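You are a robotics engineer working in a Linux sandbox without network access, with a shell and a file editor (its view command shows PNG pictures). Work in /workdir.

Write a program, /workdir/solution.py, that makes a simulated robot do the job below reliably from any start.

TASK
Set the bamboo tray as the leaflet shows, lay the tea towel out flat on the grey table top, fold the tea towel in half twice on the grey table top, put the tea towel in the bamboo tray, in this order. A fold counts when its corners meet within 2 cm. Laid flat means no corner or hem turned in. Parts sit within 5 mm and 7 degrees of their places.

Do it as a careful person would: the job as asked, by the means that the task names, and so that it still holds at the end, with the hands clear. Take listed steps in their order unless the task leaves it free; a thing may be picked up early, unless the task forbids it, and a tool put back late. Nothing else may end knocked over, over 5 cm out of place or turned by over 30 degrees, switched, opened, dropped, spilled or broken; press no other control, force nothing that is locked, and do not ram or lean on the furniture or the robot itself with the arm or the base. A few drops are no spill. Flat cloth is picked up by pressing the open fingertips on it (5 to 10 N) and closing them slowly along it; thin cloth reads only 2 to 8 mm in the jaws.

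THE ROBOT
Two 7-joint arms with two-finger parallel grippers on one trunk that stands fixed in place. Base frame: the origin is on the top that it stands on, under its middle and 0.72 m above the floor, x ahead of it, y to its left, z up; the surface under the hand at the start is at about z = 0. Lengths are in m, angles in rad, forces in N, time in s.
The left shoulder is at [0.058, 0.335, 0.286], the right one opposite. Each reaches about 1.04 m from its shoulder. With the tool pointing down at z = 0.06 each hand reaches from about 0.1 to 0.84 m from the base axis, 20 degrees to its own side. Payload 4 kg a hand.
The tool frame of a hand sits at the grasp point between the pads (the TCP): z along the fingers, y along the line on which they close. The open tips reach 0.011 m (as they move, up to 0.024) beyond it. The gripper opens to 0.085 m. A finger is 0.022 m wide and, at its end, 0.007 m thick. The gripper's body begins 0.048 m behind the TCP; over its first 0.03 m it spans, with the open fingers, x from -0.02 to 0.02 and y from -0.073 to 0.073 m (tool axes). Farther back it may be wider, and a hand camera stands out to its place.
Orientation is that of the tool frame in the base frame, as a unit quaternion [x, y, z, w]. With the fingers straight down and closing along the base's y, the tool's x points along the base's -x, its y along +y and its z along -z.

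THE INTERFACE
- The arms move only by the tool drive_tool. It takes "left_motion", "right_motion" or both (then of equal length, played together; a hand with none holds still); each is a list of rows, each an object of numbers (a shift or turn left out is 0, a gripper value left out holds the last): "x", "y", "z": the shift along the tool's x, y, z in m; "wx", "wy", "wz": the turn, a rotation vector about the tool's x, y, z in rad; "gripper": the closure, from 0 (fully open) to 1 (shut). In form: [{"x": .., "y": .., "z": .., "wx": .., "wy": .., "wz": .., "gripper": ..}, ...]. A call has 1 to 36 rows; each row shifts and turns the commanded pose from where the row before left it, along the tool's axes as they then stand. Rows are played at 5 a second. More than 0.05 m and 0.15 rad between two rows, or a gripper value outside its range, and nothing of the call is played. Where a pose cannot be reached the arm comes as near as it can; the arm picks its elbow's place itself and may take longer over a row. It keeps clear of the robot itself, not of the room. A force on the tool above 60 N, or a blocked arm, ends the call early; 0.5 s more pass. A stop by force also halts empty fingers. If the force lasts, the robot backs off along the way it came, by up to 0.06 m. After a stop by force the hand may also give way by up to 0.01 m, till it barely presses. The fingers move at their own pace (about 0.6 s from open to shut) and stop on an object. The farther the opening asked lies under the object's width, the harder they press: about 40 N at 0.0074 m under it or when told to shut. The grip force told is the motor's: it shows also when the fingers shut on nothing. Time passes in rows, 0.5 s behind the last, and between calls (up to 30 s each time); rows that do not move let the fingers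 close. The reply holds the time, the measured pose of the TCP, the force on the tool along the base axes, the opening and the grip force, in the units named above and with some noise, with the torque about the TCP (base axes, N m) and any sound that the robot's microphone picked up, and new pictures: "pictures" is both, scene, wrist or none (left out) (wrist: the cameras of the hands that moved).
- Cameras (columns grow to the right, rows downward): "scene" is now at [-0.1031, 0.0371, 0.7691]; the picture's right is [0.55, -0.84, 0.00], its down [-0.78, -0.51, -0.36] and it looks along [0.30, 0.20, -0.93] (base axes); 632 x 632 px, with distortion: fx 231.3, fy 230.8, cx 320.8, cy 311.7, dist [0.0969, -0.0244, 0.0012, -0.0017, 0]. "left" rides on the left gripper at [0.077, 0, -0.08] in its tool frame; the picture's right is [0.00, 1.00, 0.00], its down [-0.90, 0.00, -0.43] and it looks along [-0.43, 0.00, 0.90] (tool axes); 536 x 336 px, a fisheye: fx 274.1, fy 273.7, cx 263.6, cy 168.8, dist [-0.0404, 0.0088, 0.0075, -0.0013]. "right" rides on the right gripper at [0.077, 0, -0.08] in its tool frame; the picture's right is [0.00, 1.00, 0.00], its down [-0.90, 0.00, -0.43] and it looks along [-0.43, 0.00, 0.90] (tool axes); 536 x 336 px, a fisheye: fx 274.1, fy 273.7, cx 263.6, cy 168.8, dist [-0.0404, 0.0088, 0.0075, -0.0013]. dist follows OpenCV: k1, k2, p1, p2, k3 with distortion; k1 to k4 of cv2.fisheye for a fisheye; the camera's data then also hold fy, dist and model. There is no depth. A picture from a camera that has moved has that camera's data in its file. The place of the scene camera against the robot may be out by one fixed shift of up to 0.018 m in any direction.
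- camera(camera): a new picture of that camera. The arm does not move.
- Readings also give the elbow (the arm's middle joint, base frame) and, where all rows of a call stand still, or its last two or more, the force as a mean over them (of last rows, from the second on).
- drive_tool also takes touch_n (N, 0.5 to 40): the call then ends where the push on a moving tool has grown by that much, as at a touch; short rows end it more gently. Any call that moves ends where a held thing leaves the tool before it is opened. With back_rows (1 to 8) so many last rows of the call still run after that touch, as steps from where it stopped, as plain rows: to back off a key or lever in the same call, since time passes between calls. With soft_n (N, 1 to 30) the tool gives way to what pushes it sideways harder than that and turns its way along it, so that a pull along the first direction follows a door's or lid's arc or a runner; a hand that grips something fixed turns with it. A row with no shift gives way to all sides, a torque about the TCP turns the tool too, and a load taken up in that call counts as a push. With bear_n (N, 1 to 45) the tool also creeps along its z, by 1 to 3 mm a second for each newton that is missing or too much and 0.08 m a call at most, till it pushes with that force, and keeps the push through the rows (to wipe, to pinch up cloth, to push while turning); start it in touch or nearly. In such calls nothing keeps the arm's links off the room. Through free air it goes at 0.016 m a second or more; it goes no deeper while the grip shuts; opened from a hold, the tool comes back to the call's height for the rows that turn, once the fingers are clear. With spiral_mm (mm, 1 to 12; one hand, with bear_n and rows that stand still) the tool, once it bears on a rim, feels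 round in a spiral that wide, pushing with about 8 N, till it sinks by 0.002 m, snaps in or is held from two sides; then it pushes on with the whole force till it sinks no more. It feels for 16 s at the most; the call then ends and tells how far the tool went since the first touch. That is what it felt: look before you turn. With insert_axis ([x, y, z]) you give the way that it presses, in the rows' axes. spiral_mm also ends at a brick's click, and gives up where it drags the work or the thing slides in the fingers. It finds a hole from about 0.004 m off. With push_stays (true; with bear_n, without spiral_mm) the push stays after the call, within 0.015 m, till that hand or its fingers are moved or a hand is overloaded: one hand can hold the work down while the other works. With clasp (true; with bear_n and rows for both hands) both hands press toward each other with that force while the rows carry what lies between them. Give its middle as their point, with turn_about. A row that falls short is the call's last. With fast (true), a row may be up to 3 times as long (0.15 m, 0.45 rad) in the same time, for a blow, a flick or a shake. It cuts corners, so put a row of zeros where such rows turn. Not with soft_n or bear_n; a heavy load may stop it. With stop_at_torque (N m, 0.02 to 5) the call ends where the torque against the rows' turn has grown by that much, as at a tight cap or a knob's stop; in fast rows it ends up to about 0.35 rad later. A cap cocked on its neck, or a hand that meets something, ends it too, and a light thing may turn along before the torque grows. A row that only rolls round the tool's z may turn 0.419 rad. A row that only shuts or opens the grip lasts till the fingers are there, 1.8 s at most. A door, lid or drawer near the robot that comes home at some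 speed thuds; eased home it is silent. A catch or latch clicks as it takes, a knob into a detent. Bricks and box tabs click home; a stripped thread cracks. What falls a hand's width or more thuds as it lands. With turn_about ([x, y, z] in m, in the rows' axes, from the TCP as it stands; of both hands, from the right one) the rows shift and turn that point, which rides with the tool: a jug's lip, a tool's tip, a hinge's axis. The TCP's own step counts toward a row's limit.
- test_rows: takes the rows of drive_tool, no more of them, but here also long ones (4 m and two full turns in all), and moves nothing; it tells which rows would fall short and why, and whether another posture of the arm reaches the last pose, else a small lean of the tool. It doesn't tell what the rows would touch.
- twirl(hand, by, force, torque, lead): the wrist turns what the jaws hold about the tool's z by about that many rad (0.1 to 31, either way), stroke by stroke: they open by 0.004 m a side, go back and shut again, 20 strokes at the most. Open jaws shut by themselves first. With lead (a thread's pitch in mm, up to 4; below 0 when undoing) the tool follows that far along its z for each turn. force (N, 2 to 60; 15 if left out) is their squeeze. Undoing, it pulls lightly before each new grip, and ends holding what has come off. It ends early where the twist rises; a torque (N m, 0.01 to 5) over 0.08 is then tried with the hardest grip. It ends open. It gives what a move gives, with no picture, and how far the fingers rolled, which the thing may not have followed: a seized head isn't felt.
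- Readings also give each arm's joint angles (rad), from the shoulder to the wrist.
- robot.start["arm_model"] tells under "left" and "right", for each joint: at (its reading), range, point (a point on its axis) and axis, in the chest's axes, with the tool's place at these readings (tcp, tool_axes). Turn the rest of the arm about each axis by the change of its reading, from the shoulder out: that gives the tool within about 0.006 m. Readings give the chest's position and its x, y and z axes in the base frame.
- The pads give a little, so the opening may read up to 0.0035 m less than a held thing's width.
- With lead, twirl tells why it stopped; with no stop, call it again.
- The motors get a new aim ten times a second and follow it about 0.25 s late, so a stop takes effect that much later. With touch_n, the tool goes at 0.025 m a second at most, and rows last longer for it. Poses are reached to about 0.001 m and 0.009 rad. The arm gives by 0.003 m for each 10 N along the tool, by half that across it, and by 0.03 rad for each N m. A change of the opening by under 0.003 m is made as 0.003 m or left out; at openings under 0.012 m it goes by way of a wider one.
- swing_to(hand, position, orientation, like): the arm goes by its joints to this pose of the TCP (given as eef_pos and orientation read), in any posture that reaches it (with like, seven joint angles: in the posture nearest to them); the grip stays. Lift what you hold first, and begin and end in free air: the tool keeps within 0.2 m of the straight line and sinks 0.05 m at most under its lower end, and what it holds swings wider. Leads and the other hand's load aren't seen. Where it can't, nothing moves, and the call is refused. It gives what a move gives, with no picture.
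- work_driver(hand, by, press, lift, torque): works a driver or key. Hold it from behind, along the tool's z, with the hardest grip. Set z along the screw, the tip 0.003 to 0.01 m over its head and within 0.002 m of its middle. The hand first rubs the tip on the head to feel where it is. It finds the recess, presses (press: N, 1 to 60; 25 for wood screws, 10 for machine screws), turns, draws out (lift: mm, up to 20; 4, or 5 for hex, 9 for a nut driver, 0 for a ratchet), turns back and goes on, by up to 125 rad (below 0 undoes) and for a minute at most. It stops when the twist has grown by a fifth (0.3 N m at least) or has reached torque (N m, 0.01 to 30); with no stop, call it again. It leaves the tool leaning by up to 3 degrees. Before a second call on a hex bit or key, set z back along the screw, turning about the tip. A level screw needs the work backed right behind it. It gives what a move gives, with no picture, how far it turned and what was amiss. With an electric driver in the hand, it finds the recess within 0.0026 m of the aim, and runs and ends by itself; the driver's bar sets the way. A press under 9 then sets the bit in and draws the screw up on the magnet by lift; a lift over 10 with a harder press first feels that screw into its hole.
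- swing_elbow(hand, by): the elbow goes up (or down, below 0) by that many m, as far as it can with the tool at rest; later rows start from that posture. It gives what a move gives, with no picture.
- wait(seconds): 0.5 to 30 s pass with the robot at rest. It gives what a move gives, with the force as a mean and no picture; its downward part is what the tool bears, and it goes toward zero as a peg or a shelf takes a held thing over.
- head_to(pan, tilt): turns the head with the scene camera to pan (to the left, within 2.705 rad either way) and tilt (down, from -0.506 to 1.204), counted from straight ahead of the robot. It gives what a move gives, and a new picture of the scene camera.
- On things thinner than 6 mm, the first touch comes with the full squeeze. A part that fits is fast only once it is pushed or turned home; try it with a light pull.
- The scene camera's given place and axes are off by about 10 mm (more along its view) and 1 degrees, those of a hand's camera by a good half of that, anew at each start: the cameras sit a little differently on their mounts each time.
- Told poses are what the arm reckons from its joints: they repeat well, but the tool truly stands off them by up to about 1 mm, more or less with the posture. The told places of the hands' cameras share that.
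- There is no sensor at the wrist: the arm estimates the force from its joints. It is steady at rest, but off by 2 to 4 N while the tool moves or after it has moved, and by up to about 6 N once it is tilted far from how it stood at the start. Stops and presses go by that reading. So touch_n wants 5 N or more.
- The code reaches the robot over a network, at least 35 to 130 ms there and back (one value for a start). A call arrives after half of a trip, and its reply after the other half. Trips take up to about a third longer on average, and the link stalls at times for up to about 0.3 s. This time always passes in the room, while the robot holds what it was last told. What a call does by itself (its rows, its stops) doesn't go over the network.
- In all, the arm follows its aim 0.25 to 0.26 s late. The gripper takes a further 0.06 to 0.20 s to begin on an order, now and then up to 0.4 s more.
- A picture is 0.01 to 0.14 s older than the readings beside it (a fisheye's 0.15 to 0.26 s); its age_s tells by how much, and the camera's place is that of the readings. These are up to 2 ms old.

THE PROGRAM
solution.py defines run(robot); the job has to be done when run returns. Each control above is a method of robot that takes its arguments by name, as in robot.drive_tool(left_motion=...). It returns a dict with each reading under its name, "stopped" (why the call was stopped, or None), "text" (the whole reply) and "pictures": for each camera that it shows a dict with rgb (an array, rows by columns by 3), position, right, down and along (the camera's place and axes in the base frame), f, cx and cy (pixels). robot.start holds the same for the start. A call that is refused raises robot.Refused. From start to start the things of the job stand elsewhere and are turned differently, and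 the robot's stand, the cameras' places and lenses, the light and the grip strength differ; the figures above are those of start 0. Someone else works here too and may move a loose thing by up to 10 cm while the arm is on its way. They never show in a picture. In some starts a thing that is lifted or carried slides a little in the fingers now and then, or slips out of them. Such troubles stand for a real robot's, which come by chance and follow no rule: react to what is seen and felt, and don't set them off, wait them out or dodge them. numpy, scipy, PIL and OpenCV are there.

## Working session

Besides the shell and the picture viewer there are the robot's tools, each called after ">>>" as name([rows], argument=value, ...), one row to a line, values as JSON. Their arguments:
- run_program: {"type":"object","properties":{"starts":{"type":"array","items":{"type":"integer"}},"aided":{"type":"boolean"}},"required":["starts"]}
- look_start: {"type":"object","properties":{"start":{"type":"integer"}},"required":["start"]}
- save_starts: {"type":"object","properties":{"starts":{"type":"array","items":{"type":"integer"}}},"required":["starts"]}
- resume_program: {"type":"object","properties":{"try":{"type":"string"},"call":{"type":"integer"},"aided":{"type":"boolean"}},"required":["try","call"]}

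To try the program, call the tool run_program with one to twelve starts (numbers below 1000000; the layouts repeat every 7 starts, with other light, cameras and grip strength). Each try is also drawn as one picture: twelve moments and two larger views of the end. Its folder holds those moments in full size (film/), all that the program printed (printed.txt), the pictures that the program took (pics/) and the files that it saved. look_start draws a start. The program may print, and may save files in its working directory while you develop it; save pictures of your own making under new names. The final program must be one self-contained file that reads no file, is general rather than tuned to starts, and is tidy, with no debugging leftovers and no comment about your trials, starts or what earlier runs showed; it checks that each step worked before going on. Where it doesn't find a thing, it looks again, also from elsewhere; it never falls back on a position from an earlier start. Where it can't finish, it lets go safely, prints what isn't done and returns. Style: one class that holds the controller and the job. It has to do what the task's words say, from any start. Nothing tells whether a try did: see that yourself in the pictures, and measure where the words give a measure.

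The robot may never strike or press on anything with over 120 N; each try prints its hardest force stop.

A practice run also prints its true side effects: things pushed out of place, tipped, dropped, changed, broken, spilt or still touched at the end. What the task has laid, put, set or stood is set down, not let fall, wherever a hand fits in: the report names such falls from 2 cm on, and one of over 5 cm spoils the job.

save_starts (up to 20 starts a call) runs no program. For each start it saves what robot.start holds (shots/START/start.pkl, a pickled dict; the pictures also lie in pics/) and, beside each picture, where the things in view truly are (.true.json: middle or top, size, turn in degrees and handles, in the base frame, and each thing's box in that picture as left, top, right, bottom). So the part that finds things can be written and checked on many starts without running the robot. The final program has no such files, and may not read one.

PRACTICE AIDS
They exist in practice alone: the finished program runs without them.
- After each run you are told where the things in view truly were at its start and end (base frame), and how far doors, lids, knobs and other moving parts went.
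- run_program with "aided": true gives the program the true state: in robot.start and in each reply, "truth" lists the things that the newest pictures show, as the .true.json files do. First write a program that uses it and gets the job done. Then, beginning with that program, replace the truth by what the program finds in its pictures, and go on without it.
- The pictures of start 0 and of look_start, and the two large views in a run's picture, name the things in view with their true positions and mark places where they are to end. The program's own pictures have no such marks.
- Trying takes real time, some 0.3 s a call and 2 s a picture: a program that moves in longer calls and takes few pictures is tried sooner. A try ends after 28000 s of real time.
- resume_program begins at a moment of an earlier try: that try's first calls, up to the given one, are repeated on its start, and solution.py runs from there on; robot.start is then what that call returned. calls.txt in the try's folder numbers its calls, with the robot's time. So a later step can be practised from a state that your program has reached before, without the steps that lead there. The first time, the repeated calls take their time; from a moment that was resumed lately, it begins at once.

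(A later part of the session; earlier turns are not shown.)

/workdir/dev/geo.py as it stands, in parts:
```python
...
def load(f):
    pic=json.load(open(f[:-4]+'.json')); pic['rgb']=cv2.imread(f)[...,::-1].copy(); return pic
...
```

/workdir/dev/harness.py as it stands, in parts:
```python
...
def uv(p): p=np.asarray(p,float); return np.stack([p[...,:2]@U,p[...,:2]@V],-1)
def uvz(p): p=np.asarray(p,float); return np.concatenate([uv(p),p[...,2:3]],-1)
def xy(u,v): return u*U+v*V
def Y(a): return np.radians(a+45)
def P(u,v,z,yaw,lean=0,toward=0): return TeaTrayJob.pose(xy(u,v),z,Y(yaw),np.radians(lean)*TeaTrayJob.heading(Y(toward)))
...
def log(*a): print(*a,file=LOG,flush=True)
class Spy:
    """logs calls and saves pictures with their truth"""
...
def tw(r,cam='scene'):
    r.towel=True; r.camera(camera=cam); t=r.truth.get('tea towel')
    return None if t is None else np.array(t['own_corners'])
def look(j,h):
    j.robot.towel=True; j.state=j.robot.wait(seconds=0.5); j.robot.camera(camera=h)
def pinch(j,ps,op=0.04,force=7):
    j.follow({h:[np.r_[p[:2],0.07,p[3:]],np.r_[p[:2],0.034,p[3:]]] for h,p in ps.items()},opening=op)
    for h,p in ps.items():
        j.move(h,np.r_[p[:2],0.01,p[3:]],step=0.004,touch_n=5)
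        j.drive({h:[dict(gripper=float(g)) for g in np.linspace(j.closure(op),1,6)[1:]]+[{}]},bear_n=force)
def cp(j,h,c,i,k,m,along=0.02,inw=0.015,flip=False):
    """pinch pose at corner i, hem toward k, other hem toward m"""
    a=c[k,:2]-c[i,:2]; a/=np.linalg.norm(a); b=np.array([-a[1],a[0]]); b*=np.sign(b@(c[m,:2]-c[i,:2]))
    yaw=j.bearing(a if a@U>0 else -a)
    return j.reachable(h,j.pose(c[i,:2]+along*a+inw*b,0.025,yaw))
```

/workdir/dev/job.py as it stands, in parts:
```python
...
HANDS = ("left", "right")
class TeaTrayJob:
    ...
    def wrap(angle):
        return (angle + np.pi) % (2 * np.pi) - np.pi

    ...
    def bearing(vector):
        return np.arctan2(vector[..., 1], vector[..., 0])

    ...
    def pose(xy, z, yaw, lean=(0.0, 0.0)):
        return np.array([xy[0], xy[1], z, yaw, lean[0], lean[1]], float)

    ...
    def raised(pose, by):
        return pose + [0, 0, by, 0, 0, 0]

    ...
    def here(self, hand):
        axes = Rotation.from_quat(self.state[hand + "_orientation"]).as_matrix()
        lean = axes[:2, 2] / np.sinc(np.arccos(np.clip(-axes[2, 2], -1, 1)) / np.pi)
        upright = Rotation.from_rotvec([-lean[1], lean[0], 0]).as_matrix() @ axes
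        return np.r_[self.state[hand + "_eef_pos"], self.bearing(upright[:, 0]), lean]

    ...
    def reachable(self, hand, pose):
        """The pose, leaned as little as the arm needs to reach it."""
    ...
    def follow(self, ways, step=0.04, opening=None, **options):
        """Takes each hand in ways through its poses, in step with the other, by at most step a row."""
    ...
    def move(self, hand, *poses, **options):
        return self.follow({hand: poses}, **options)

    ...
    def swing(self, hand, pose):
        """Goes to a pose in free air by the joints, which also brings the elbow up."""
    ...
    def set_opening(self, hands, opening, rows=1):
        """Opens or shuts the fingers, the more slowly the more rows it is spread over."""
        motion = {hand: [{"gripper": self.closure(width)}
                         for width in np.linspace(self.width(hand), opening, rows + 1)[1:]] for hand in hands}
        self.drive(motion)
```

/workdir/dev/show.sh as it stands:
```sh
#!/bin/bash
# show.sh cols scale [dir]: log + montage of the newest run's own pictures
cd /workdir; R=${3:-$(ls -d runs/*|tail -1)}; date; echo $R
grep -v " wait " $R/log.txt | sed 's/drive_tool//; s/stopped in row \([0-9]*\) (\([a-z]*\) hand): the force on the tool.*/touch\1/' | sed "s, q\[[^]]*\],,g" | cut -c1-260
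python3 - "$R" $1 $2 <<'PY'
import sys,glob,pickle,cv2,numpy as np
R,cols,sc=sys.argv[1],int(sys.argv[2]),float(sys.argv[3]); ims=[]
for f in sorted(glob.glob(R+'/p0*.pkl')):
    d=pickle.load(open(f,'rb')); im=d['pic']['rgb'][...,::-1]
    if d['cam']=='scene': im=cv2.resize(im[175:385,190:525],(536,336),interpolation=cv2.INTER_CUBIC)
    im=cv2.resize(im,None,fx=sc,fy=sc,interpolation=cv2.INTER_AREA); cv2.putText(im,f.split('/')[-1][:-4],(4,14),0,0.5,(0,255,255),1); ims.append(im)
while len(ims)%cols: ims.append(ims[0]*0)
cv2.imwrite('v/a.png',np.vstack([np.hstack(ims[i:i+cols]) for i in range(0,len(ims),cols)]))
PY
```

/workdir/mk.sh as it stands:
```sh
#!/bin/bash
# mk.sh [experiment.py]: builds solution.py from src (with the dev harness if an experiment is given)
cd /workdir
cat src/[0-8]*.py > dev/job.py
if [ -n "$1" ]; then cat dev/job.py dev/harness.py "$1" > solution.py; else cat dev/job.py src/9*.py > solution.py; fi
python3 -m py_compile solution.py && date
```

View /workdir/v/a.png

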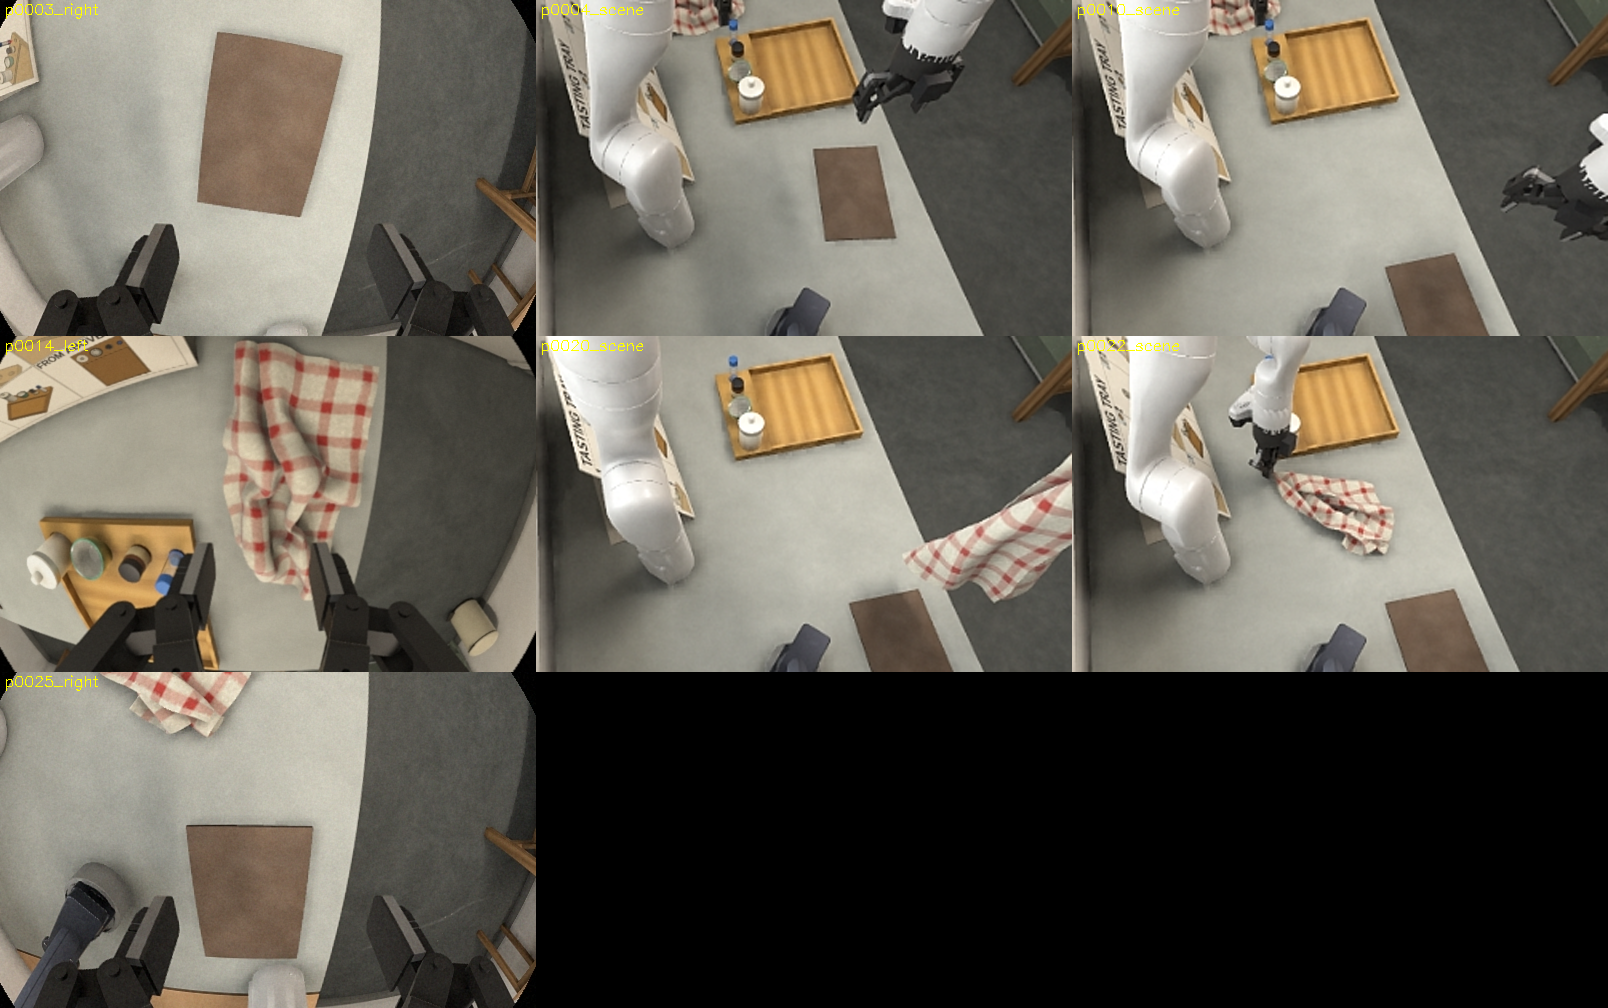

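```bash
cd /workdir && tail -1 runs/015_start5/calls.txt && cat > dev/e7.py <<'EOF'
def run(robot):
    r=Spy(robot); j=r.job=TeaTrayJob(r); L='left'; R='right'
    j.move(R,P(0.3,-0.18,0.16,30)); look(j,R); c=tw(r)
    pinch(j,{R:cp(j,R,c,3,2,0)})
    look(j,R)
    j.follow({L:[P(0.46,0.0,0.12,45),P(0.42,-0.2,0.3,-20)],R:[P(0.38,-0.16,0.12,66),P(0.23,-0.2,0.3,0)]})
    j.follow({L:[P(0.44,-0.2,0.3,-20)],R:[P(0.19,-0.2,0.3,0)]},step=0.003,touch_n=5)
    l,rr=uv(j.here(L))[0]-0.003,uv(j.here(R))[0]+0.003; log('span',l-rr)
    def both(*a): j.follow({L:[P(l,v,z,-20,*k) for v,z,*k in a],R:[P(rr,v,z,0,*k) for v,z,*k in a]},step=0.03)
    both((-0.42,0.39,10,-90)); j.state=r.wait(seconds=1); tw(r)
    both((-0.40,0.37,10,-90),(-0.3,0.31),(-0.1,0.12),(0.03,0.036,8,90))
    tw(r)
    j.set_opening([L,R],0.04)
    j.follow({L:[P(l,0.03,0.08,-20,8,90),P(0.55,-0.05,0.25,0)],R:[P(rr,0.03,0.08,0),P(0.3,-0.13,0.3,0)]},opening=0.085)
    look(j,R); tw(r)
EOF
./mk.sh dev/e7.py
```

```text
165 234.8 s camera
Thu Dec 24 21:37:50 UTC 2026
```

>>> resume_program(try="015_start5", call=165, aided=true)

```text
start 5: the program ran to its end; ended at 269 s after 21 calls; force stops 0; side effects: none; picture: runs/016_start5/film.png
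truly, at the start (base frame, m): brewing cup middle [0.388, 0.118, 0.037], turned 35.0 degrees; steel infuser middle [0.258, 0.025, 0.032], turned 35.0 degrees; china lid middle [0.379, 0.01, 0.021], turned 35.0 degrees; tasting bowl middle [0.306, -0.042, 0.027], turned 35.0 degrees; sample jar middle [0.446, 0.054, 0.032], turned 35.0 degrees; sand timer middle [0.32, 0.075, 0.042], turned 35.0 degrees; tea towel middle [0.588, 0.655, 0.017], its own corners [[0.648, 0.542, 0.001], [0.746, 0.611, 0.001], [0.558, 0.821, 0.001], [0.446, 0.727, 0.001]], 43% lying open; grey table top top [0.235, 0.289, 0.0], turned -135.0 degrees; bamboo tray top [0.589, 0.309, 0.006], turned 45.0 degrees; tasting leaflet middle [0.223, 0.575, 0.133], turned 53.0 degrees; short parts board middle [0.346, 0.039, 0.003], turned 35.0 degrees; bamboo tray middle [0.56, 0.338, 0.012], turned 45.0 degrees
truly, at the end (base frame, m): brewing cup middle [0.414, 0.354, 0.037], turned 81.0 degrees; steel infuser middle [0.415, 0.353, 0.052], turned 76.0 degrees; china lid middle [0.414, 0.354, 0.086], turned 80.0 degrees; tasting bowl middle [0.465, 0.411, 0.032], turned -8.0 degrees; sample jar middle [0.516, 0.457, 0.032], turned 79.0 degrees; sand timer middle [0.554, 0.494, 0.042], turned 35.0 degrees; tea towel middle [0.203, 0.165, 0.009], its own corners [[0.191, 0.04, 0.003], [0.345, 0.053, 0.001], [0.277, 0.33, 0.029], [0.141, 0.168, 0.004]], 46% lying open; grey table top top [0.235, 0.289, 0.0], turned -135.0 degrees; bamboo tray top [0.589, 0.309, 0.006], turned 45.0 degrees; bamboo tray middle [0.56, 0.338, 0.012], turned 45.0 degrees; tasting leaflet middle [0.223, 0.575, 0.133], turned 53.0 degrees; short parts board middle [0.156, -0.168, 0.003], turned 45.0 degrees
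```

```bash
cd /workdir && ./dev/show.sh 3 1
```

```text
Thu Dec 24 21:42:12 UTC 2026
runs/016_start5
1  t236/4  r[0.3, -0.1789, 0.1597] w0.0851 F[-2.3, 0.4, -1.0] 
3 camera right towel [[0.231, -0.205, 0.001], [0.226, -0.193, 0.036], [0.47, 0.036, 0.015], [0.383, -0.158, 0.001]] 0.39 0.039
4 camera scene towel [[0.231, -0.205, 0.001], [0.226, -0.193, 0.036], [0.47, 0.036, 0.015], [0.383, -0.158, 0.001]] 0.39 0.039
5  t240/14  r[0.3768, -0.1326, 0.0334] w0.0405 F[-1.3, 0.2, -0.3] 
6  t241/18 {'touch_n': 5} r[0.3777, -0.1336, 0.0248] w0.0407 F[-1.0, 0.3, 0.8] touch5
7  t249/45 {'bear_n': 7} r[0.3785, -0.1337, 0.0263] w0.0073 F[-0.1, 1.6, 7.1] 
9 camera right towel [[0.231, -0.203, 0.001], [0.231, -0.19, 0.036], [0.47, 0.036, 0.015], [0.378, -0.155, 0.001]] 0.37 0.039
10  t253/63  l[0.4194, -0.2005, 0.3007] w0.0024 F[-1.5, -0.2, -1.2] r[0.2304, -0.1986, 0.2975] w0.0055 F[1.3, 1.0, -1.6] 
11  t255/68 {'touch_n': 5} l[0.4195, -0.2006, 0.3003] w0.0024 F[-3.5, -1.9, -0.5] r[0.2262, -0.1989, 0.2975] w0.0044 F[1.7, 1.7, 0.3] touch4
span 0.18732299397640206
12  t257/78  l[0.4177, -0.4192, 0.3898] w0.0024 F[-0.2, -0.3, -1.4] r[0.2301, -0.4207, 0.3884] w0.0044 F[-1.2, 1.9, 0.6] 
14 camera scene towel [[0.156, -0.392, 0.159], [0.274, -0.399, 0.099], [0.436, -0.43, 0.368], [0.211, -0.43, 0.354]] 0.15 0.383
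15  t263/105  l[0.4175, 0.0298, 0.0354] w0.0024 F[-2.2, -1.1, 0.8] r[0.2324, 0.0301, 0.0366] w0.0044 F[1.1, -0.4, -0.5] 
16 camera scene towel [[0.163, -0.107, 0.003], [0.281, -0.206, 0.001], [0.435, 0.026, 0.01], [0.214, 0.026, 0.005]] 0.44 0.035
17  t265/110  l[0.4173, 0.0294, 0.0353] w0.0405 F[-1.1, -0.6, 0.4] r[0.2319, 0.0303, 0.0365] w0.04 F[0.3, -1.1, -0.7] 
18  t268/114  l[0.5489, -0.0503, 0.249] w0.0851 F[-1.8, -0.3, -1.6] r[0.3007, -0.1305, 0.2998] w0.0851 F[0.1, 0.1, 0.8] 
20 camera right towel [[0.163, -0.107, 0.003], [0.281, -0.206, 0.001], [0.429, 0.037, 0.029], [0.218, 0.019, 0.004]] 0.46 0.035
21 camera scene towel [[0.163, -0.107, 0.003], [0.281, -0.206, 0.001], [0.429, 0.037, 0.029], [0.218, 0.019, 0.004]] 0.46 0.035
```

View /workdir/v/a.png

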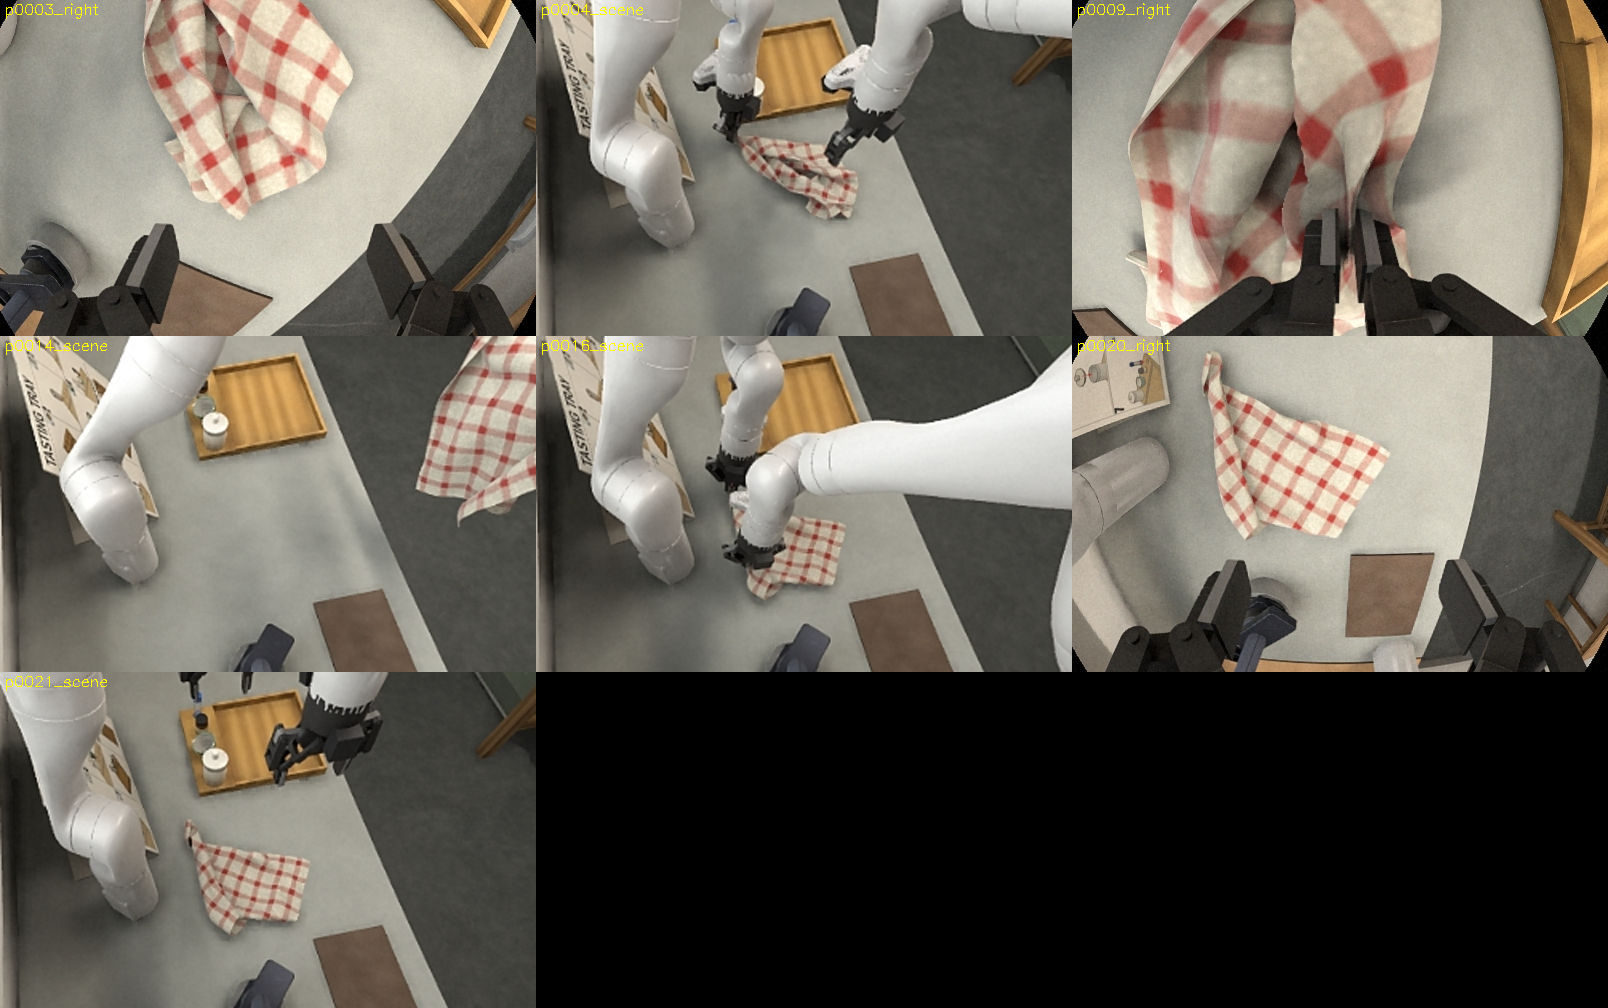

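```bash
cd /workdir && tail -1 runs/016_start5/calls.txt && cat >> dev/harness.py <<'EOF'
def hp(j,h,corner,a,body,along=0.02,inw=0.013,pref=0):
    """pinch pose: corner, hem direction a, a point on the body side"""
    a=a[:2]/np.linalg.norm(a[:2]); b=np.array([-a[1],a[0]]); b*=np.sign(b@(body[:2]-corner[:2]))
    yaw=j.bearing(a)+(np.pi if h=='left' else 0)*0+pref
    return j.reachable(h,j.pose(corner[:2]+along*a+inw*b,0.025,yaw))
def lay(j,drop,vend,uc=0.305,travel=None):
    L,R=HANDS; r=j.robot; a,b=j.here(L),j.here(R); d=a[:2]-b[:2]; span=np.linalg.norm(d); rot=j.wrap(Y(0)-j.bearing(d))
    yl,yr=a[3]+rot,b[3]+rot; v0=vend-(travel or drop+0.06)
    def at(v,z,span): return {L:j.reachable(L,j.pose(xy(uc+span/2,v),z,yl)),R:j.reachable(R,j.pose(xy(uc-span/2,v),z,yr))}
    def go(ps,**k): return j.follow({h:[p[h] for p in ps] for h in HANDS},**k)
    go([{L:j.raised(a,0.08),R:j.raised(b,0.08)},at(v0,drop+0.04,span-0.01)])
    go([at(v0,drop+0.04,span+0.1)],step=0.002,touch_n=5)
    span=np.linalg.norm(j.here(L)[:2]-j.here(R)[:2])-0.006; log('span',span); tw(r)
    go([at(v0+0.03,drop+0.01,span),at(v0+0.3*(vend-v0),0.85*drop,span),at(v0+0.7*(vend-v0),0.4*drop,span),at(vend,0.034,span)],step=0.03)
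    tw(r); j.set_opening([L,R],0.04)
    j.follow({L:[j.raised(j.here(L),0.06),P(0.55,-0.08,0.25,0)],R:[j.raised(j.here(R),0.06),P(0.3,-0.13,0.3,0)]},opening=0.085)
    look(j,R); return tw(r)
EOF
cat > dev/e8.py <<'EOF'
def run(robot):
    r=Spy(robot); j=r.job=TeaTrayJob(r); L='left'; R='right'
    c=tw(r); a=c[2]-c[1]
    j.follow({R:[P(0.28,-0.2,0.15,55)],L:[P(0.45,-0.02,0.2,-125)]})
    pinch(j,{R:hp(j,R,c[1],a,c[3]),L:j.reachable(L,P(0.405,0.005,0.025,-125))})
    c=lay(j,0.27,0.0)
EOF
./mk.sh dev/e8.py
```

```text
186 269.2 s camera
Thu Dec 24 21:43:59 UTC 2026
```

>>> resume_program(try="016_start5", call=186, aided=true)

```text
start 5: the program ran to its end; ended at 311 s after 17 calls; force stops 0; side effects: none; picture: runs/017_start5/film.png
truly, at the start (base frame, m): brewing cup middle [0.388, 0.118, 0.037], turned 35.0 degrees; steel infuser middle [0.258, 0.025, 0.032], turned 35.0 degrees; china lid middle [0.379, 0.01, 0.021], turned 35.0 degrees; tasting bowl middle [0.306, -0.042, 0.027], turned 35.0 degrees; sample jar middle [0.446, 0.054, 0.032], turned 35.0 degrees; sand timer middle [0.32, 0.075, 0.042], turned 35.0 degrees; tea towel middle [0.588, 0.655, 0.017], its own corners [[0.648, 0.542, 0.001], [0.746, 0.611, 0.001], [0.558, 0.821, 0.001], [0.446, 0.727, 0.001]], 43% lying open; grey table top top [0.235, 0.289, 0.0], turned -135.0 degrees; bamboo tray top [0.589, 0.309, 0.006], turned 45.0 degrees; tasting leaflet middle [0.223, 0.575, 0.133], turned 53.0 degrees; short parts board middle [0.346, 0.039, 0.003], turned 35.0 degrees; bamboo tray middle [0.56, 0.338, 0.012], turned 45.0 degrees
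truly, at the end (base frame, m): brewing cup middle [0.414, 0.354, 0.037], turned 81.0 degrees; steel infuser middle [0.415, 0.353, 0.052], turned 76.0 degrees; china lid middle [0.414, 0.354, 0.086], turned 80.0 degrees; tasting bowl middle [0.465, 0.411, 0.032], turned -8.0 degrees; sample jar middle [0.516, 0.457, 0.032], turned 79.0 degrees; sand timer middle [0.554, 0.494, 0.042], turned 35.0 degrees; tea towel middle [0.213, 0.007, 0.014], its own corners [[0.273, -0.065, 0.008], [0.087, 0.078, 0.02], [0.321, -0.046, 0.01], [0.204, -0.046, 0.016]], 28% lying open; grey table top top [0.235, 0.289, 0.0], turned -135.0 degrees; bamboo tray top [0.589, 0.309, 0.006], turned 45.0 degrees; bamboo tray middle [0.56, 0.338, 0.012], turned 45.0 degrees; tasting leaflet middle [0.223, 0.575, 0.133], turned 53.0 degrees; short parts board middle [0.156, -0.168, 0.003], turned 45.0 degrees
```

```bash
cd /workdir && ./dev/show.sh 3 1
```

```text
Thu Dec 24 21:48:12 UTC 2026
runs/017_start5
1 camera scene towel [[0.163, -0.107, 0.003], [0.281, -0.206, 0.001], [0.429, 0.037, 0.029], [0.218, 0.019, 0.004]] 0.46 0.035
2  t273/5  l[0.4498, -0.0194, 0.2002] w0.0851 F[0.0, 0.0, -0.8] r[0.2804, -0.1998, 0.1501] w0.0851 F[-1.4, -0.1, -0.6] 
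3  t275/8  l[0.4043, 0.0044, 0.0342] w0.0396 F[-1.4, 0.8, -1.5] r[0.28, -0.1834, 0.034] w0.0396 F[-0.1, -0.1, -0.4] 
4  t277/11 {'touch_n': 5} r[0.2809, -0.1831, 0.024] w0.0396 F[-0.8, 0.0, 1.1] touch5
5  t284/32 {'bear_n': 7} r[0.2813, -0.1819, 0.0254] w0.0059 F[-3.1, -0.2, 6.9] 
6  t286/36 {'touch_n': 5} l[0.4046, 0.0048, 0.0255] w0.0396 F[-1.5, -0.3, 0.9] touch4
7  t289/44 {'bear_n': 7} l[0.4064, 0.0037, 0.0243] w0.0 F[1.5, 0.8, 8.4] 
8  t292/56  l[0.4115, -0.3297, 0.3063] w0.0 F[-0.3, -1.5, -1.0] r[0.1976, -0.3297, 0.3094] w0.0024 F[-0.9, 0.9, -1.8] 
9  t299/69 {'touch_n': 5} l[0.4681, -0.3308, 0.309] w0.0 F[-1.4, -0.8, -0.8] r[0.1416, -0.3307, 0.3087] w0.0024 F[-0.2, 0.5, -0.5] 
span 0.32047120853147215
10 camera scene towel [[0.139, -0.365, 0.041], [0.12, -0.336, 0.283], [0.184, -0.363, -0.003], [0.129, -0.293, 0.022]] 0.17 0.297
11  t302/81  l[0.464, -0.0017, 0.0316] w0.0 F[-0.9, -0.6, -0.4] r[0.1447, 0.0011, 0.0347] w0.0024 F[0.3, 0.1, 0.8] 
12 camera scene towel [[0.145, -0.235, 0.009], [0.122, -0.004, 0.009], [0.194, -0.258, 0.009], [0.112, -0.176, 0.016]] 0.28 0.044
13  t304/86  l[0.4642, -0.0018, 0.032] w0.04 F[-0.2, -0.7, 0.1] r[0.1446, 0.0011, 0.0348] w0.0405 F[0.5, 0.0, 0.5] 
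14  t310/92  l[0.5498, -0.0801, 0.2502] w0.0847 F[-1.8, -0.1, -0.6] r[0.3002, -0.1307, 0.299] w0.0851 F[-0.8, -0.4, -1.5] 
16 camera right towel [[0.147, -0.239, 0.008], [0.117, -0.006, 0.02], [0.194, -0.26, 0.01], [0.112, -0.177, 0.016]] 0.28 0.042
17 camera scene towel [[0.147, -0.239, 0.008], [0.117, -0.006, 0.02], [0.194, -0.26, 0.01], [0.112, -0.177, 0.016]] 0.28 0.042
```

View /workdir/v/a.png

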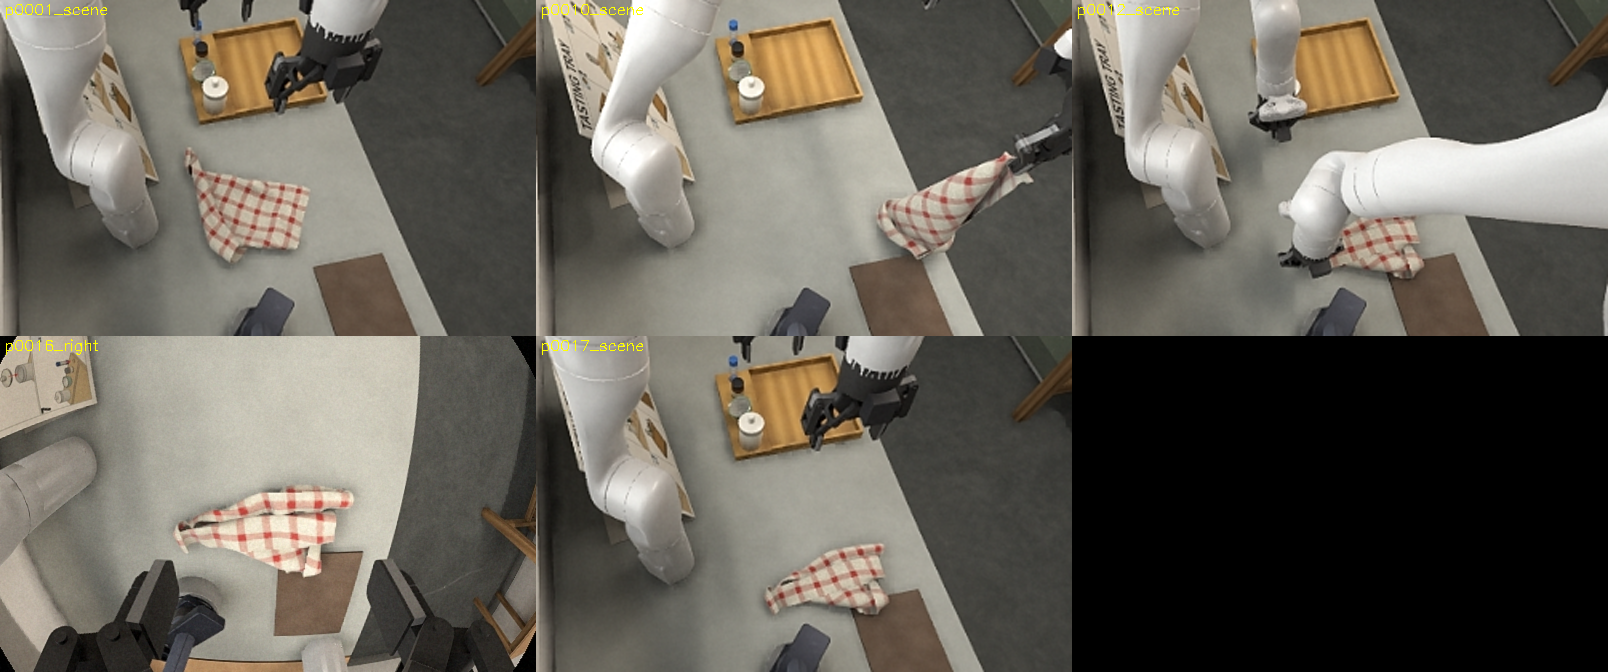

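```bash
cd /workdir && tail -1 runs/014_start5/calls.txt && cat > dev/e9.py <<'EOF'
def run(robot):
    r=Spy(robot); j=r.job=TeaTrayJob(r); L='left'; R='right'
    j.swing(R,P(0.3,-0.35,0.2,-90))
    j.move(R,P(0.45,-0.24,0.06,-90,45,90))
    j.swing(L,P(0.46,-0.1,0.2,85))
    for op,inw in [(0.04,0.015),(0.04,0.005),(0.024,0.006),(0.03,0.0)]:
        r.towel=True; r.camera(camera=R); c=np.array(r.truth['tea towel']['own_corners'])
        p=hp(j,L,c[3],c[2]-c[3],c[0],along=0.016,inw=inw); log(op,inw)
        pinch(j,{L:p},op=op); r.camera(camera=R)
        j.move(L,j.raised(j.here(L),0.025),step=0.01); look(j,R)
        j.move(L,j.raised(j.here(L),-0.018),step=0.01); j.set_opening([L],0.04); j.move(L,j.raised(j.here(L),0.04)); j.state=r.wait(seconds=0.5)
    r.camera(camera=R)
EOF
./mk.sh dev/e9.py
cat > dev/crop.py <<'EOF'
import sys,glob,pickle,cv2,numpy as np
R,cols,sc=sys.argv[1],int(sys.argv[2]),float(sys.argv[3]); x0,y0,x1,y1=map(int,sys.argv[4:8]); ims=[]
for f in sorted(glob.glob(R+'/p0*.pkl')):
    d=pickle.load(open(f,'rb')); im=d['pic']['rgb'][::-1,::-1,::-1][y0:y1,x0:x1]
    im=cv2.resize(im,None,fx=sc,fy=sc,interpolation=cv2.INTER_CUBIC); cv2.putText(im,f.split('/')[-1][:-4],(4,14),0,0.5,(0,255,255),1); ims.append(im)
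while len(ims)%cols: ims.append(ims[0]*0)
cv2.imwrite('v/b.png',np.vstack([np.hstack(ims[i:i+cols]) for i in range(0,len(ims),cols)]))
EOF
```

```text
208 288.2 s camera
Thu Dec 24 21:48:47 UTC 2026
```

>>> resume_program(try="014_start5", call=208, aided=true)

```text
start 5: the program ran to its end; ended at 363 s after 52 calls; force stops 1, the hardest at 60 N; side effects: none; picture: runs/018_start5/film.png
truly, at the start (base frame, m): brewing cup middle [0.388, 0.118, 0.037], turned 35.0 degrees; steel infuser middle [0.258, 0.025, 0.032], turned 35.0 degrees; china lid middle [0.379, 0.01, 0.021], turned 35.0 degrees; tasting bowl middle [0.306, -0.042, 0.027], turned 35.0 degrees; sample jar middle [0.446, 0.054, 0.032], turned 35.0 degrees; sand timer middle [0.32, 0.075, 0.042], turned 35.0 degrees; tea towel middle [0.588, 0.655, 0.017], its own corners [[0.648, 0.542, 0.001], [0.746, 0.611, 0.001], [0.558, 0.821, 0.001], [0.446, 0.727, 0.001]], 43% lying open; grey table top top [0.235, 0.289, 0.0], turned -135.0 degrees; bamboo tray top [0.589, 0.309, 0.006], turned 45.0 degrees; tasting leaflet middle [0.223, 0.575, 0.133], turned 53.0 degrees; short parts board middle [0.346, 0.039, 0.003], turned 35.0 degrees; bamboo tray middle [0.56, 0.338, 0.012], turned 45.0 degrees
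truly, at the end (base frame, m): brewing cup middle [0.427, 0.368, 0.037], turned 82.0 degrees; steel infuser middle [0.428, 0.367, 0.052], turned 77.0 degrees; china lid middle [0.427, 0.367, 0.086], turned 82.0 degrees; tasting bowl middle [0.477, 0.426, 0.032], turned -7.0 degrees; sample jar middle [0.527, 0.473, 0.032], turned 80.0 degrees; sand timer middle [0.564, 0.511, 0.042], turned 37.0 degrees; tea towel middle [0.248, 0.207, 0.002], its own corners [[0.224, -0.021, 0.001], [0.026, 0.167, 0.001], [0.274, 0.423, 0.013], [0.459, 0.237, 0.001]], 100% lying open; grey table top top [0.235, 0.289, 0.0], turned -135.0 degrees; bamboo tray top [0.603, 0.327, 0.006], turned 46.0 degrees; bamboo tray middle [0.573, 0.356, 0.012], turned 46.0 degrees; short parts board middle [0.336, 0.041, 0.003], turned 34.0 degrees; tasting leaflet middle [0.223, 0.575, 0.133], turned 53.0 degrees
```

```bash
cd /workdir && ./dev/show.sh 3 1 | grep -v touch_n | cut -c1-130; python3 dev/crop.py $(ls -d runs/*|tail -1) 3 2 168 60 368 220
```

```text
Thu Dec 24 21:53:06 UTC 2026
runs/018_start5
1 swing_to t291/2  r[0.3, -0.3506, 0.1997] w0.0851 F[-0.7, 0.2, 0.4] 
2  t293/4  r[0.4498, -0.2398, 0.0607] w0.0851 F[0.4, -3.0, -0.6] 
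3 swing_to t305/11  l[0.4602, -0.0994, 0.1997] w0.0851 F[-1.1, 0.1, -0.2] 
4 camera right towel [[0.108, -0.112, 0.001], [0.136, 0.083, 0.016], [0.478, 0.109, 0.014], [0.454, -0.158, 0.001]] 0.87 0.043
0.04 0.015
5  t307/14  l[0.4402, -0.1426, 0.0345] w0.0396 F[-0.4, 0.2, -1.1] 
7  t317/41 {'bear_n': 7} l[0.4409, -0.1426, 0.0256] w0.0077 F[-0.5, -0.2, 6.7] 
8 camera right towel [[0.122, -0.142, 0.001], [0.129, 0.087, 0.003], [0.484, 0.108, 0.013], [0.448, -0.162, 0.001]] 0.91 0.032
9  t318/47  l[0.4401, -0.142, 0.0468] w0.0024 F[-0.1, 0.7, 0.2] 
11 camera right towel [[0.127, -0.151, 0.001], [0.129, 0.09, 0.001], [0.486, 0.108, 0.013], [0.443, -0.158, 0.007]] 0.91 0.035
12  t320/54  l[0.4405, -0.1417, 0.0288] w0.0024 F[-0.3, -2.4, 0.1] 
13  t321/56  l[0.4405, -0.1417, 0.0288] w0.0405 F[-0.3, -2.5, -0.1] 
14  t322/58  l[0.4408, -0.1418, 0.0692] w0.0405 F[-0.7, -1.0, -1.5] 
16 camera right towel [[0.127, -0.151, 0.001], [0.129, 0.09, 0.001], [0.485, 0.109, 0.014], [0.473, -0.161, 0.001]] 0.94 0.029
0.04 0.005
17  t324/62  l[0.4687, -0.1438, 0.0344] w0.0405 F[-1.2, -0.8, 0.0] 
19  t333/85 {'bear_n': 7} l[0.469, -0.1455, 0.0253] w0.0053 F[0.0, 0.1, 6.9] 
20 camera right towel [[0.144, -0.173, 0.001], [0.136, 0.1, 0.001], [0.493, 0.105, 0.013], [0.474, -0.155, 0.0]] 0.98 0.013
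21  t334/90  l[0.4692, -0.1439, 0.0466] w0.0024 F[-1.1, -0.9, -1.1] 
23 camera right towel [[0.144, -0.173, 0.001], [0.136, 0.1, 0.001], [0.493, 0.105, 0.013], [0.477, -0.141, 0.013]] 0.98 0.034
24  t336/97  l[0.469, -0.1443, 0.0287] w0.0024 F[-2.0, -0.9, -0.2] 
25  t338/100  l[0.469, -0.1443, 0.0288] w0.0405 F[-1.8, -0.9, -0.1] 
26  t338/102  l[0.4683, -0.1443, 0.0694] w0.0405 F[-0.2, -0.7, -0.1] 
28 camera right towel [[0.144, -0.173, 0.001], [0.136, 0.1, 0.001], [0.493, 0.105, 0.013], [0.492, -0.156, 0.001]] 1.0 0.014
0.024 0.006
29  t341/107  l[0.4871, -0.14, 0.0421] w0.024 F[-0.9, -1.5, 1.7] touch2
31  t345/116 {'bear_n': 7} l[0.4875, -0.1406, 0.0347] w0.0 F[-0.6, -2.0, -0.8] 
32 camera right towel [[0.144, -0.173, 0.001], [0.136, 0.1, 0.001], [0.493, 0.105, 0.013], [0.493, -0.156, 0.001]] 1.0 0.013
33  t346/119  l[0.4876, -0.1408, 0.06] w0.0 F[1.2, -0.6, -1.2] 
35 camera right towel [[0.144, -0.173, 0.001], [0.136, 0.1, 0.001], [0.493, 0.105, 0.013], [0.492, -0.157, 0.001]] 1.0 0.013
36  t348/122  l[0.487, -0.1406, 0.0421] w0.0 F[-1.9, 0.3, -0.3] 
37  t350/124  l[0.4866, -0.1406, 0.0416] w0.0396 F[-1.9, -1.5, -2.7] 
38  t350/125  l[0.4868, -0.1413, 0.0821] w0.04 F[-0.8, -1.0, 0.5] 
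40 camera right towel [[0.144, -0.173, 0.001], [0.136, 0.1, 0.001], [0.493, 0.105, 0.013], [0.492, -0.157, 0.001]] 1.0 0.013
0.03 0.0
41  t353/127  l[0.4973, -0.1415, 0.0441] w0.0341 F[0.2, 6.7, 21.2] 
43  t356/134 {'bear_n': 7} l[0.4998, -0.1411, 0.0359] w0.0 F[0.1, 0.6, -0.7] 
44 camera right towel [[0.144, -0.173, 0.001], [0.136, 0.1, 0.001], [0.493, 0.105, 0.013], [0.492, -0.157, 0.001]] 1.0 0.013
45  t357/136  l[0.4999, -0.1418, 0.0609] w0.0 F[-1.0, 0.4, -0.9] 
47 camera right towel [[0.144, -0.173, 0.001], [0.136, 0.1, 0.001], [0.493, 0.105, 0.013], [0.492, -0.157, 0.001]] 1.0 0.013
48  t359/140  l[0.5001, -0.1412, 0.0427] w0.0 F[-2.6, 0.0, -0.6] 
49  t360/141  l[0.4996, -0.141, 0.0422] w0.0396 F[-1.9, -2.1, -2.0] 
50  t361/143  l[0.5005, -0.1418, 0.0831] w0.04 F[-1.2, -0.7, 0.6] 
52 camera right towel [[0.144, -0.173, 0.001], [0.136, 0.1, 0.001], [0.493, 0.105, 0.013], [0.492, -0.157, 0.001]] 1.0 0.013
```

View /workdir/v/b.png

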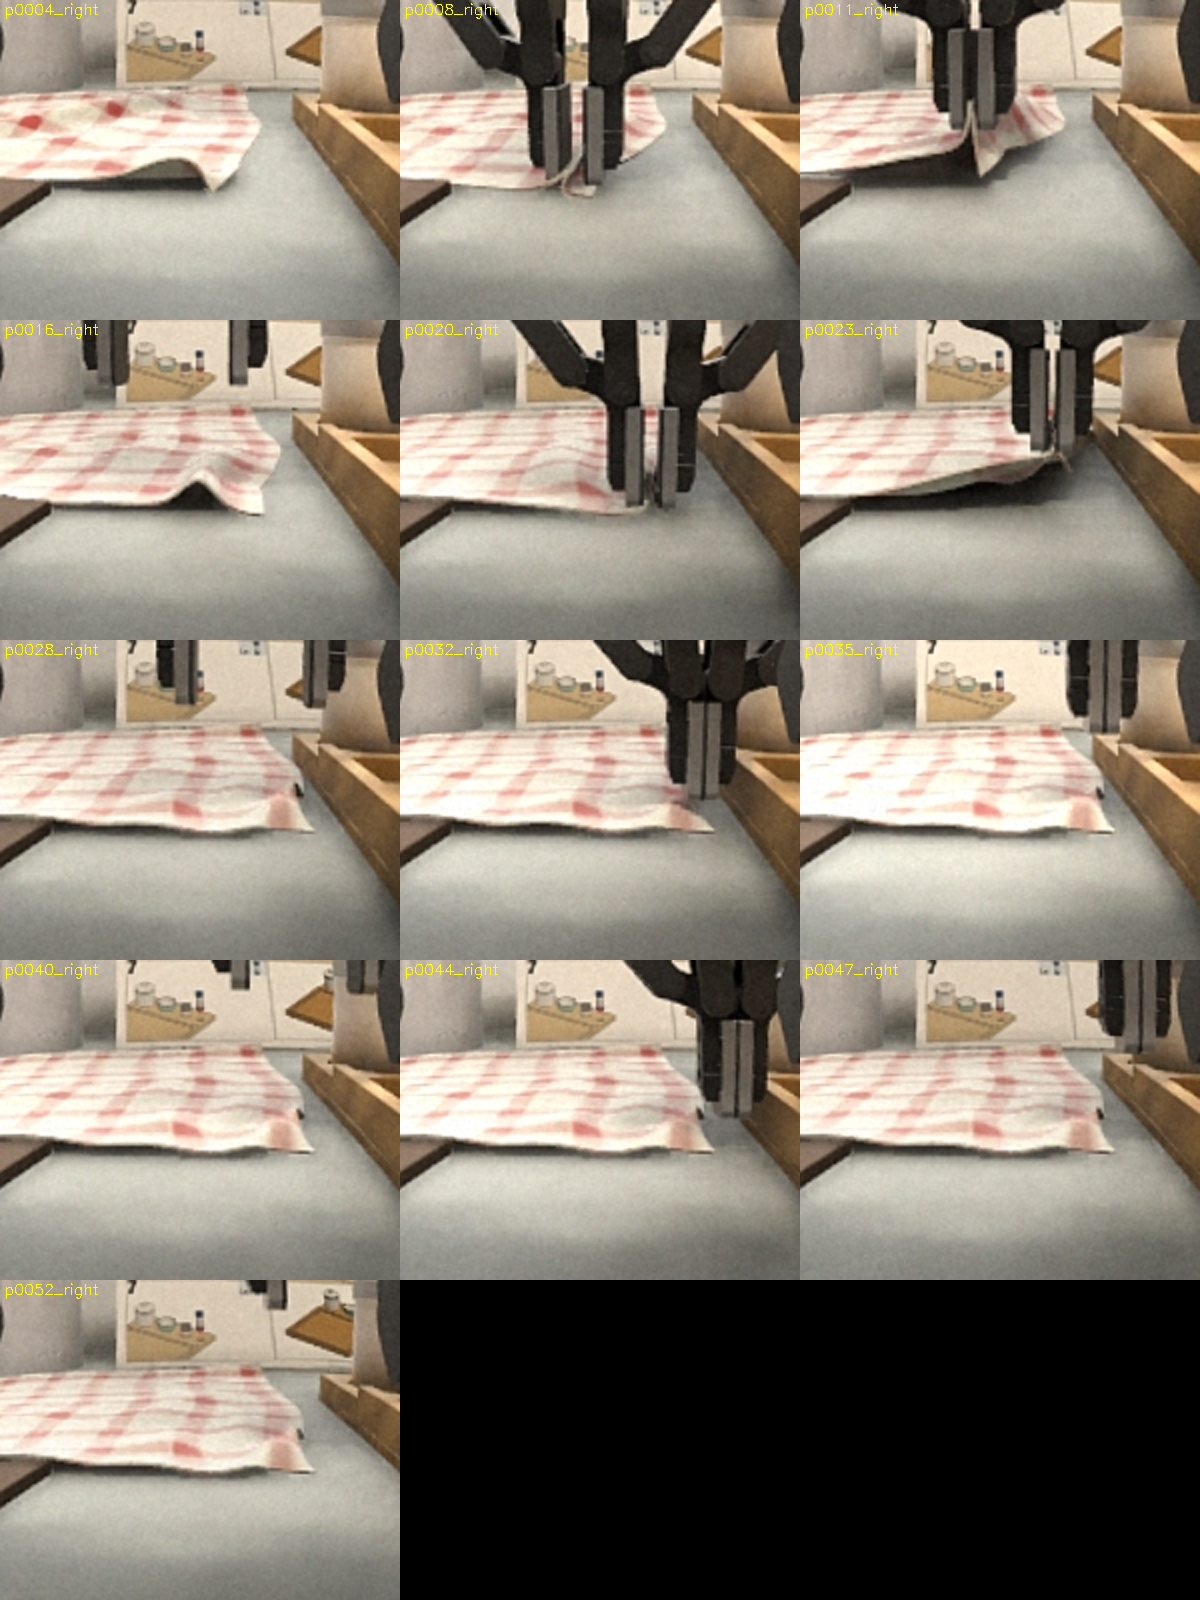

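```bash
cd /workdir && tail -1 runs/018_start5/calls.txt && cat > dev/e10.py <<'EOF'
def run(robot):
    r=Spy(robot); j=r.job=TeaTrayJob(r); L='left'; R='right'
    j.follow({L:[P(0.48,-0.1,0.15,85)],R:[P(0.4,-0.3,0.2,-90)]}); j.swing(L,P(0.48,0.0,0.2,180)); j.swing(R,P(0.15,-0.05,0.15,0))
    c=tw(r)
    j.move(R,P(0.15,0.04,0.07,0))
    pinch(j,{R:P(0.152,0.095,0.025,0),L:j.reachable(L,P(0.476,0.098,0.025,180))})
    j.state=r.wait(seconds=0.5); r.camera(camera=L); c=uvz(np.array(r.truth['tea towel']['own_corners']))
    a,b=uvz(j.here(L)),uvz(j.here(R)); e={L:np.array([a[0],c[3][1]+0.012]),R:np.array([b[0],c[0][1]+0.012])}; s={L:a[:2],R:b[:2]}
    ways={h:[j.reachable(h,P(*(s[h]+(e[h]-s[h])*t),z,180 if h==L else 0,lean,90)) for t,z,lean in [(0.1,0.06,0),(0.3,0.115,0),(0.5,0.135,10),(0.75,0.11,20),(0.93,0.065,30),(1,0.034,30)]] for h in HANDS}
    j.follow(ways,step=0.02); tw(r)
    j.set_opening([L,R],0.03,2)
    j.follow({h:[j.here(h)+np.r_[-0.025*V,0.04,0,0,0]] for h in HANDS},step=0.02)
    j.follow({L:[P(0.55,-0.1,0.25,180)],R:[P(0.28,-0.1,0.25,0)]},opening=0.085); look(j,R); c=tw(r)
    j.move(L,P(0.65,0.0,0.25,180)); j.move(R,P(0.44,-0.15,0.2,-90))
    m=(c[2]+c[3])/2; f=(c[0]+c[1])/2; 
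    s=uv(m)+[-0.005,0.06]
    pinch(j,{R:P(*s,0.025,-90)}); look(j,R); c=np.array(r.truth['tea towel']['own_corners']); e=uv((c[0]+c[1])/2)+[0.012,0.06]
    j.move(R,*[P(*(s+(e-s)*t),z,-90,lean,0) for t,z,lean in [(0.1,0.07,0),(0.3,0.14,0),(0.5,0.165,0),(0.75,0.13,10),(0.93,0.075,20),(1,0.04,20)]],step=0.02); look(j,R)
    j.set_opening([R],0.03,2); j.move(R,j.here(R)+np.r_[-0.015*U,0.04,0,0,0],step=0.02)
    j.move(R,P(0.22,-0.15,0.18,0),opening=0.085); look(j,R)
    j.move(R,P(0.22,-0.28,0.06,-90,45,90)); look(j,R)
EOF
./mk.sh dev/e10.py
```

```text
260 362.5 s camera
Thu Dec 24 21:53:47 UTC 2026
```

>>> resume_program(try="018_start5", call=260, aided=true)

```text
start 5: the program ran to its end; ended at 451 s after 38 calls; force stops 1, the hardest at 60 N; side effects: none; picture: runs/019_start5/film.png
truly, at the start (base frame, m): brewing cup middle [0.388, 0.118, 0.037], turned 35.0 degrees; steel infuser middle [0.258, 0.025, 0.032], turned 35.0 degrees; china lid middle [0.379, 0.01, 0.021], turned 35.0 degrees; tasting bowl middle [0.306, -0.042, 0.027], turned 35.0 degrees; sample jar middle [0.446, 0.054, 0.032], turned 35.0 degrees; sand timer middle [0.32, 0.075, 0.042], turned 35.0 degrees; tea towel middle [0.588, 0.655, 0.017], its own corners [[0.648, 0.542, 0.001], [0.746, 0.611, 0.001], [0.558, 0.821, 0.001], [0.446, 0.727, 0.001]], 43% lying open; grey table top top [0.235, 0.289, 0.0], turned -135.0 degrees; bamboo tray top [0.589, 0.309, 0.006], turned 45.0 degrees; tasting leaflet middle [0.223, 0.575, 0.133], turned 53.0 degrees; short parts board middle [0.346, 0.039, 0.003], turned 35.0 degrees; bamboo tray middle [0.56, 0.338, 0.012], turned 45.0 degrees
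truly, at the end (base frame, m): brewing cup middle [0.427, 0.368, 0.037], turned 82.0 degrees; steel infuser middle [0.428, 0.367, 0.052], turned 77.0 degrees; china lid middle [0.427, 0.367, 0.086], turned 82.0 degrees; tasting bowl middle [0.477, 0.426, 0.032], turned -7.0 degrees; sample jar middle [0.527, 0.473, 0.032], turned 80.0 degrees; sand timer middle [0.564, 0.511, 0.042], turned 37.0 degrees; tea towel middle [0.185, 0.181, 0.012], its own corners [[0.208, 0.016, 0.006], [0.1, 0.2, 0.006], [0.161, 0.12, 0.003], [0.202, 0.291, 0.001]], 34% lying open; grey table top top [0.235, 0.289, 0.0], turned -135.0 degrees; bamboo tray top [0.603, 0.327, 0.006], turned 46.0 degrees; short parts board middle [0.338, 0.041, 0.003], turned 35.0 degrees; bamboo tray middle [0.573, 0.356, 0.012], turned 46.0 degrees; tasting leaflet middle [0.223, 0.575, 0.133], turned 53.0 degrees
```

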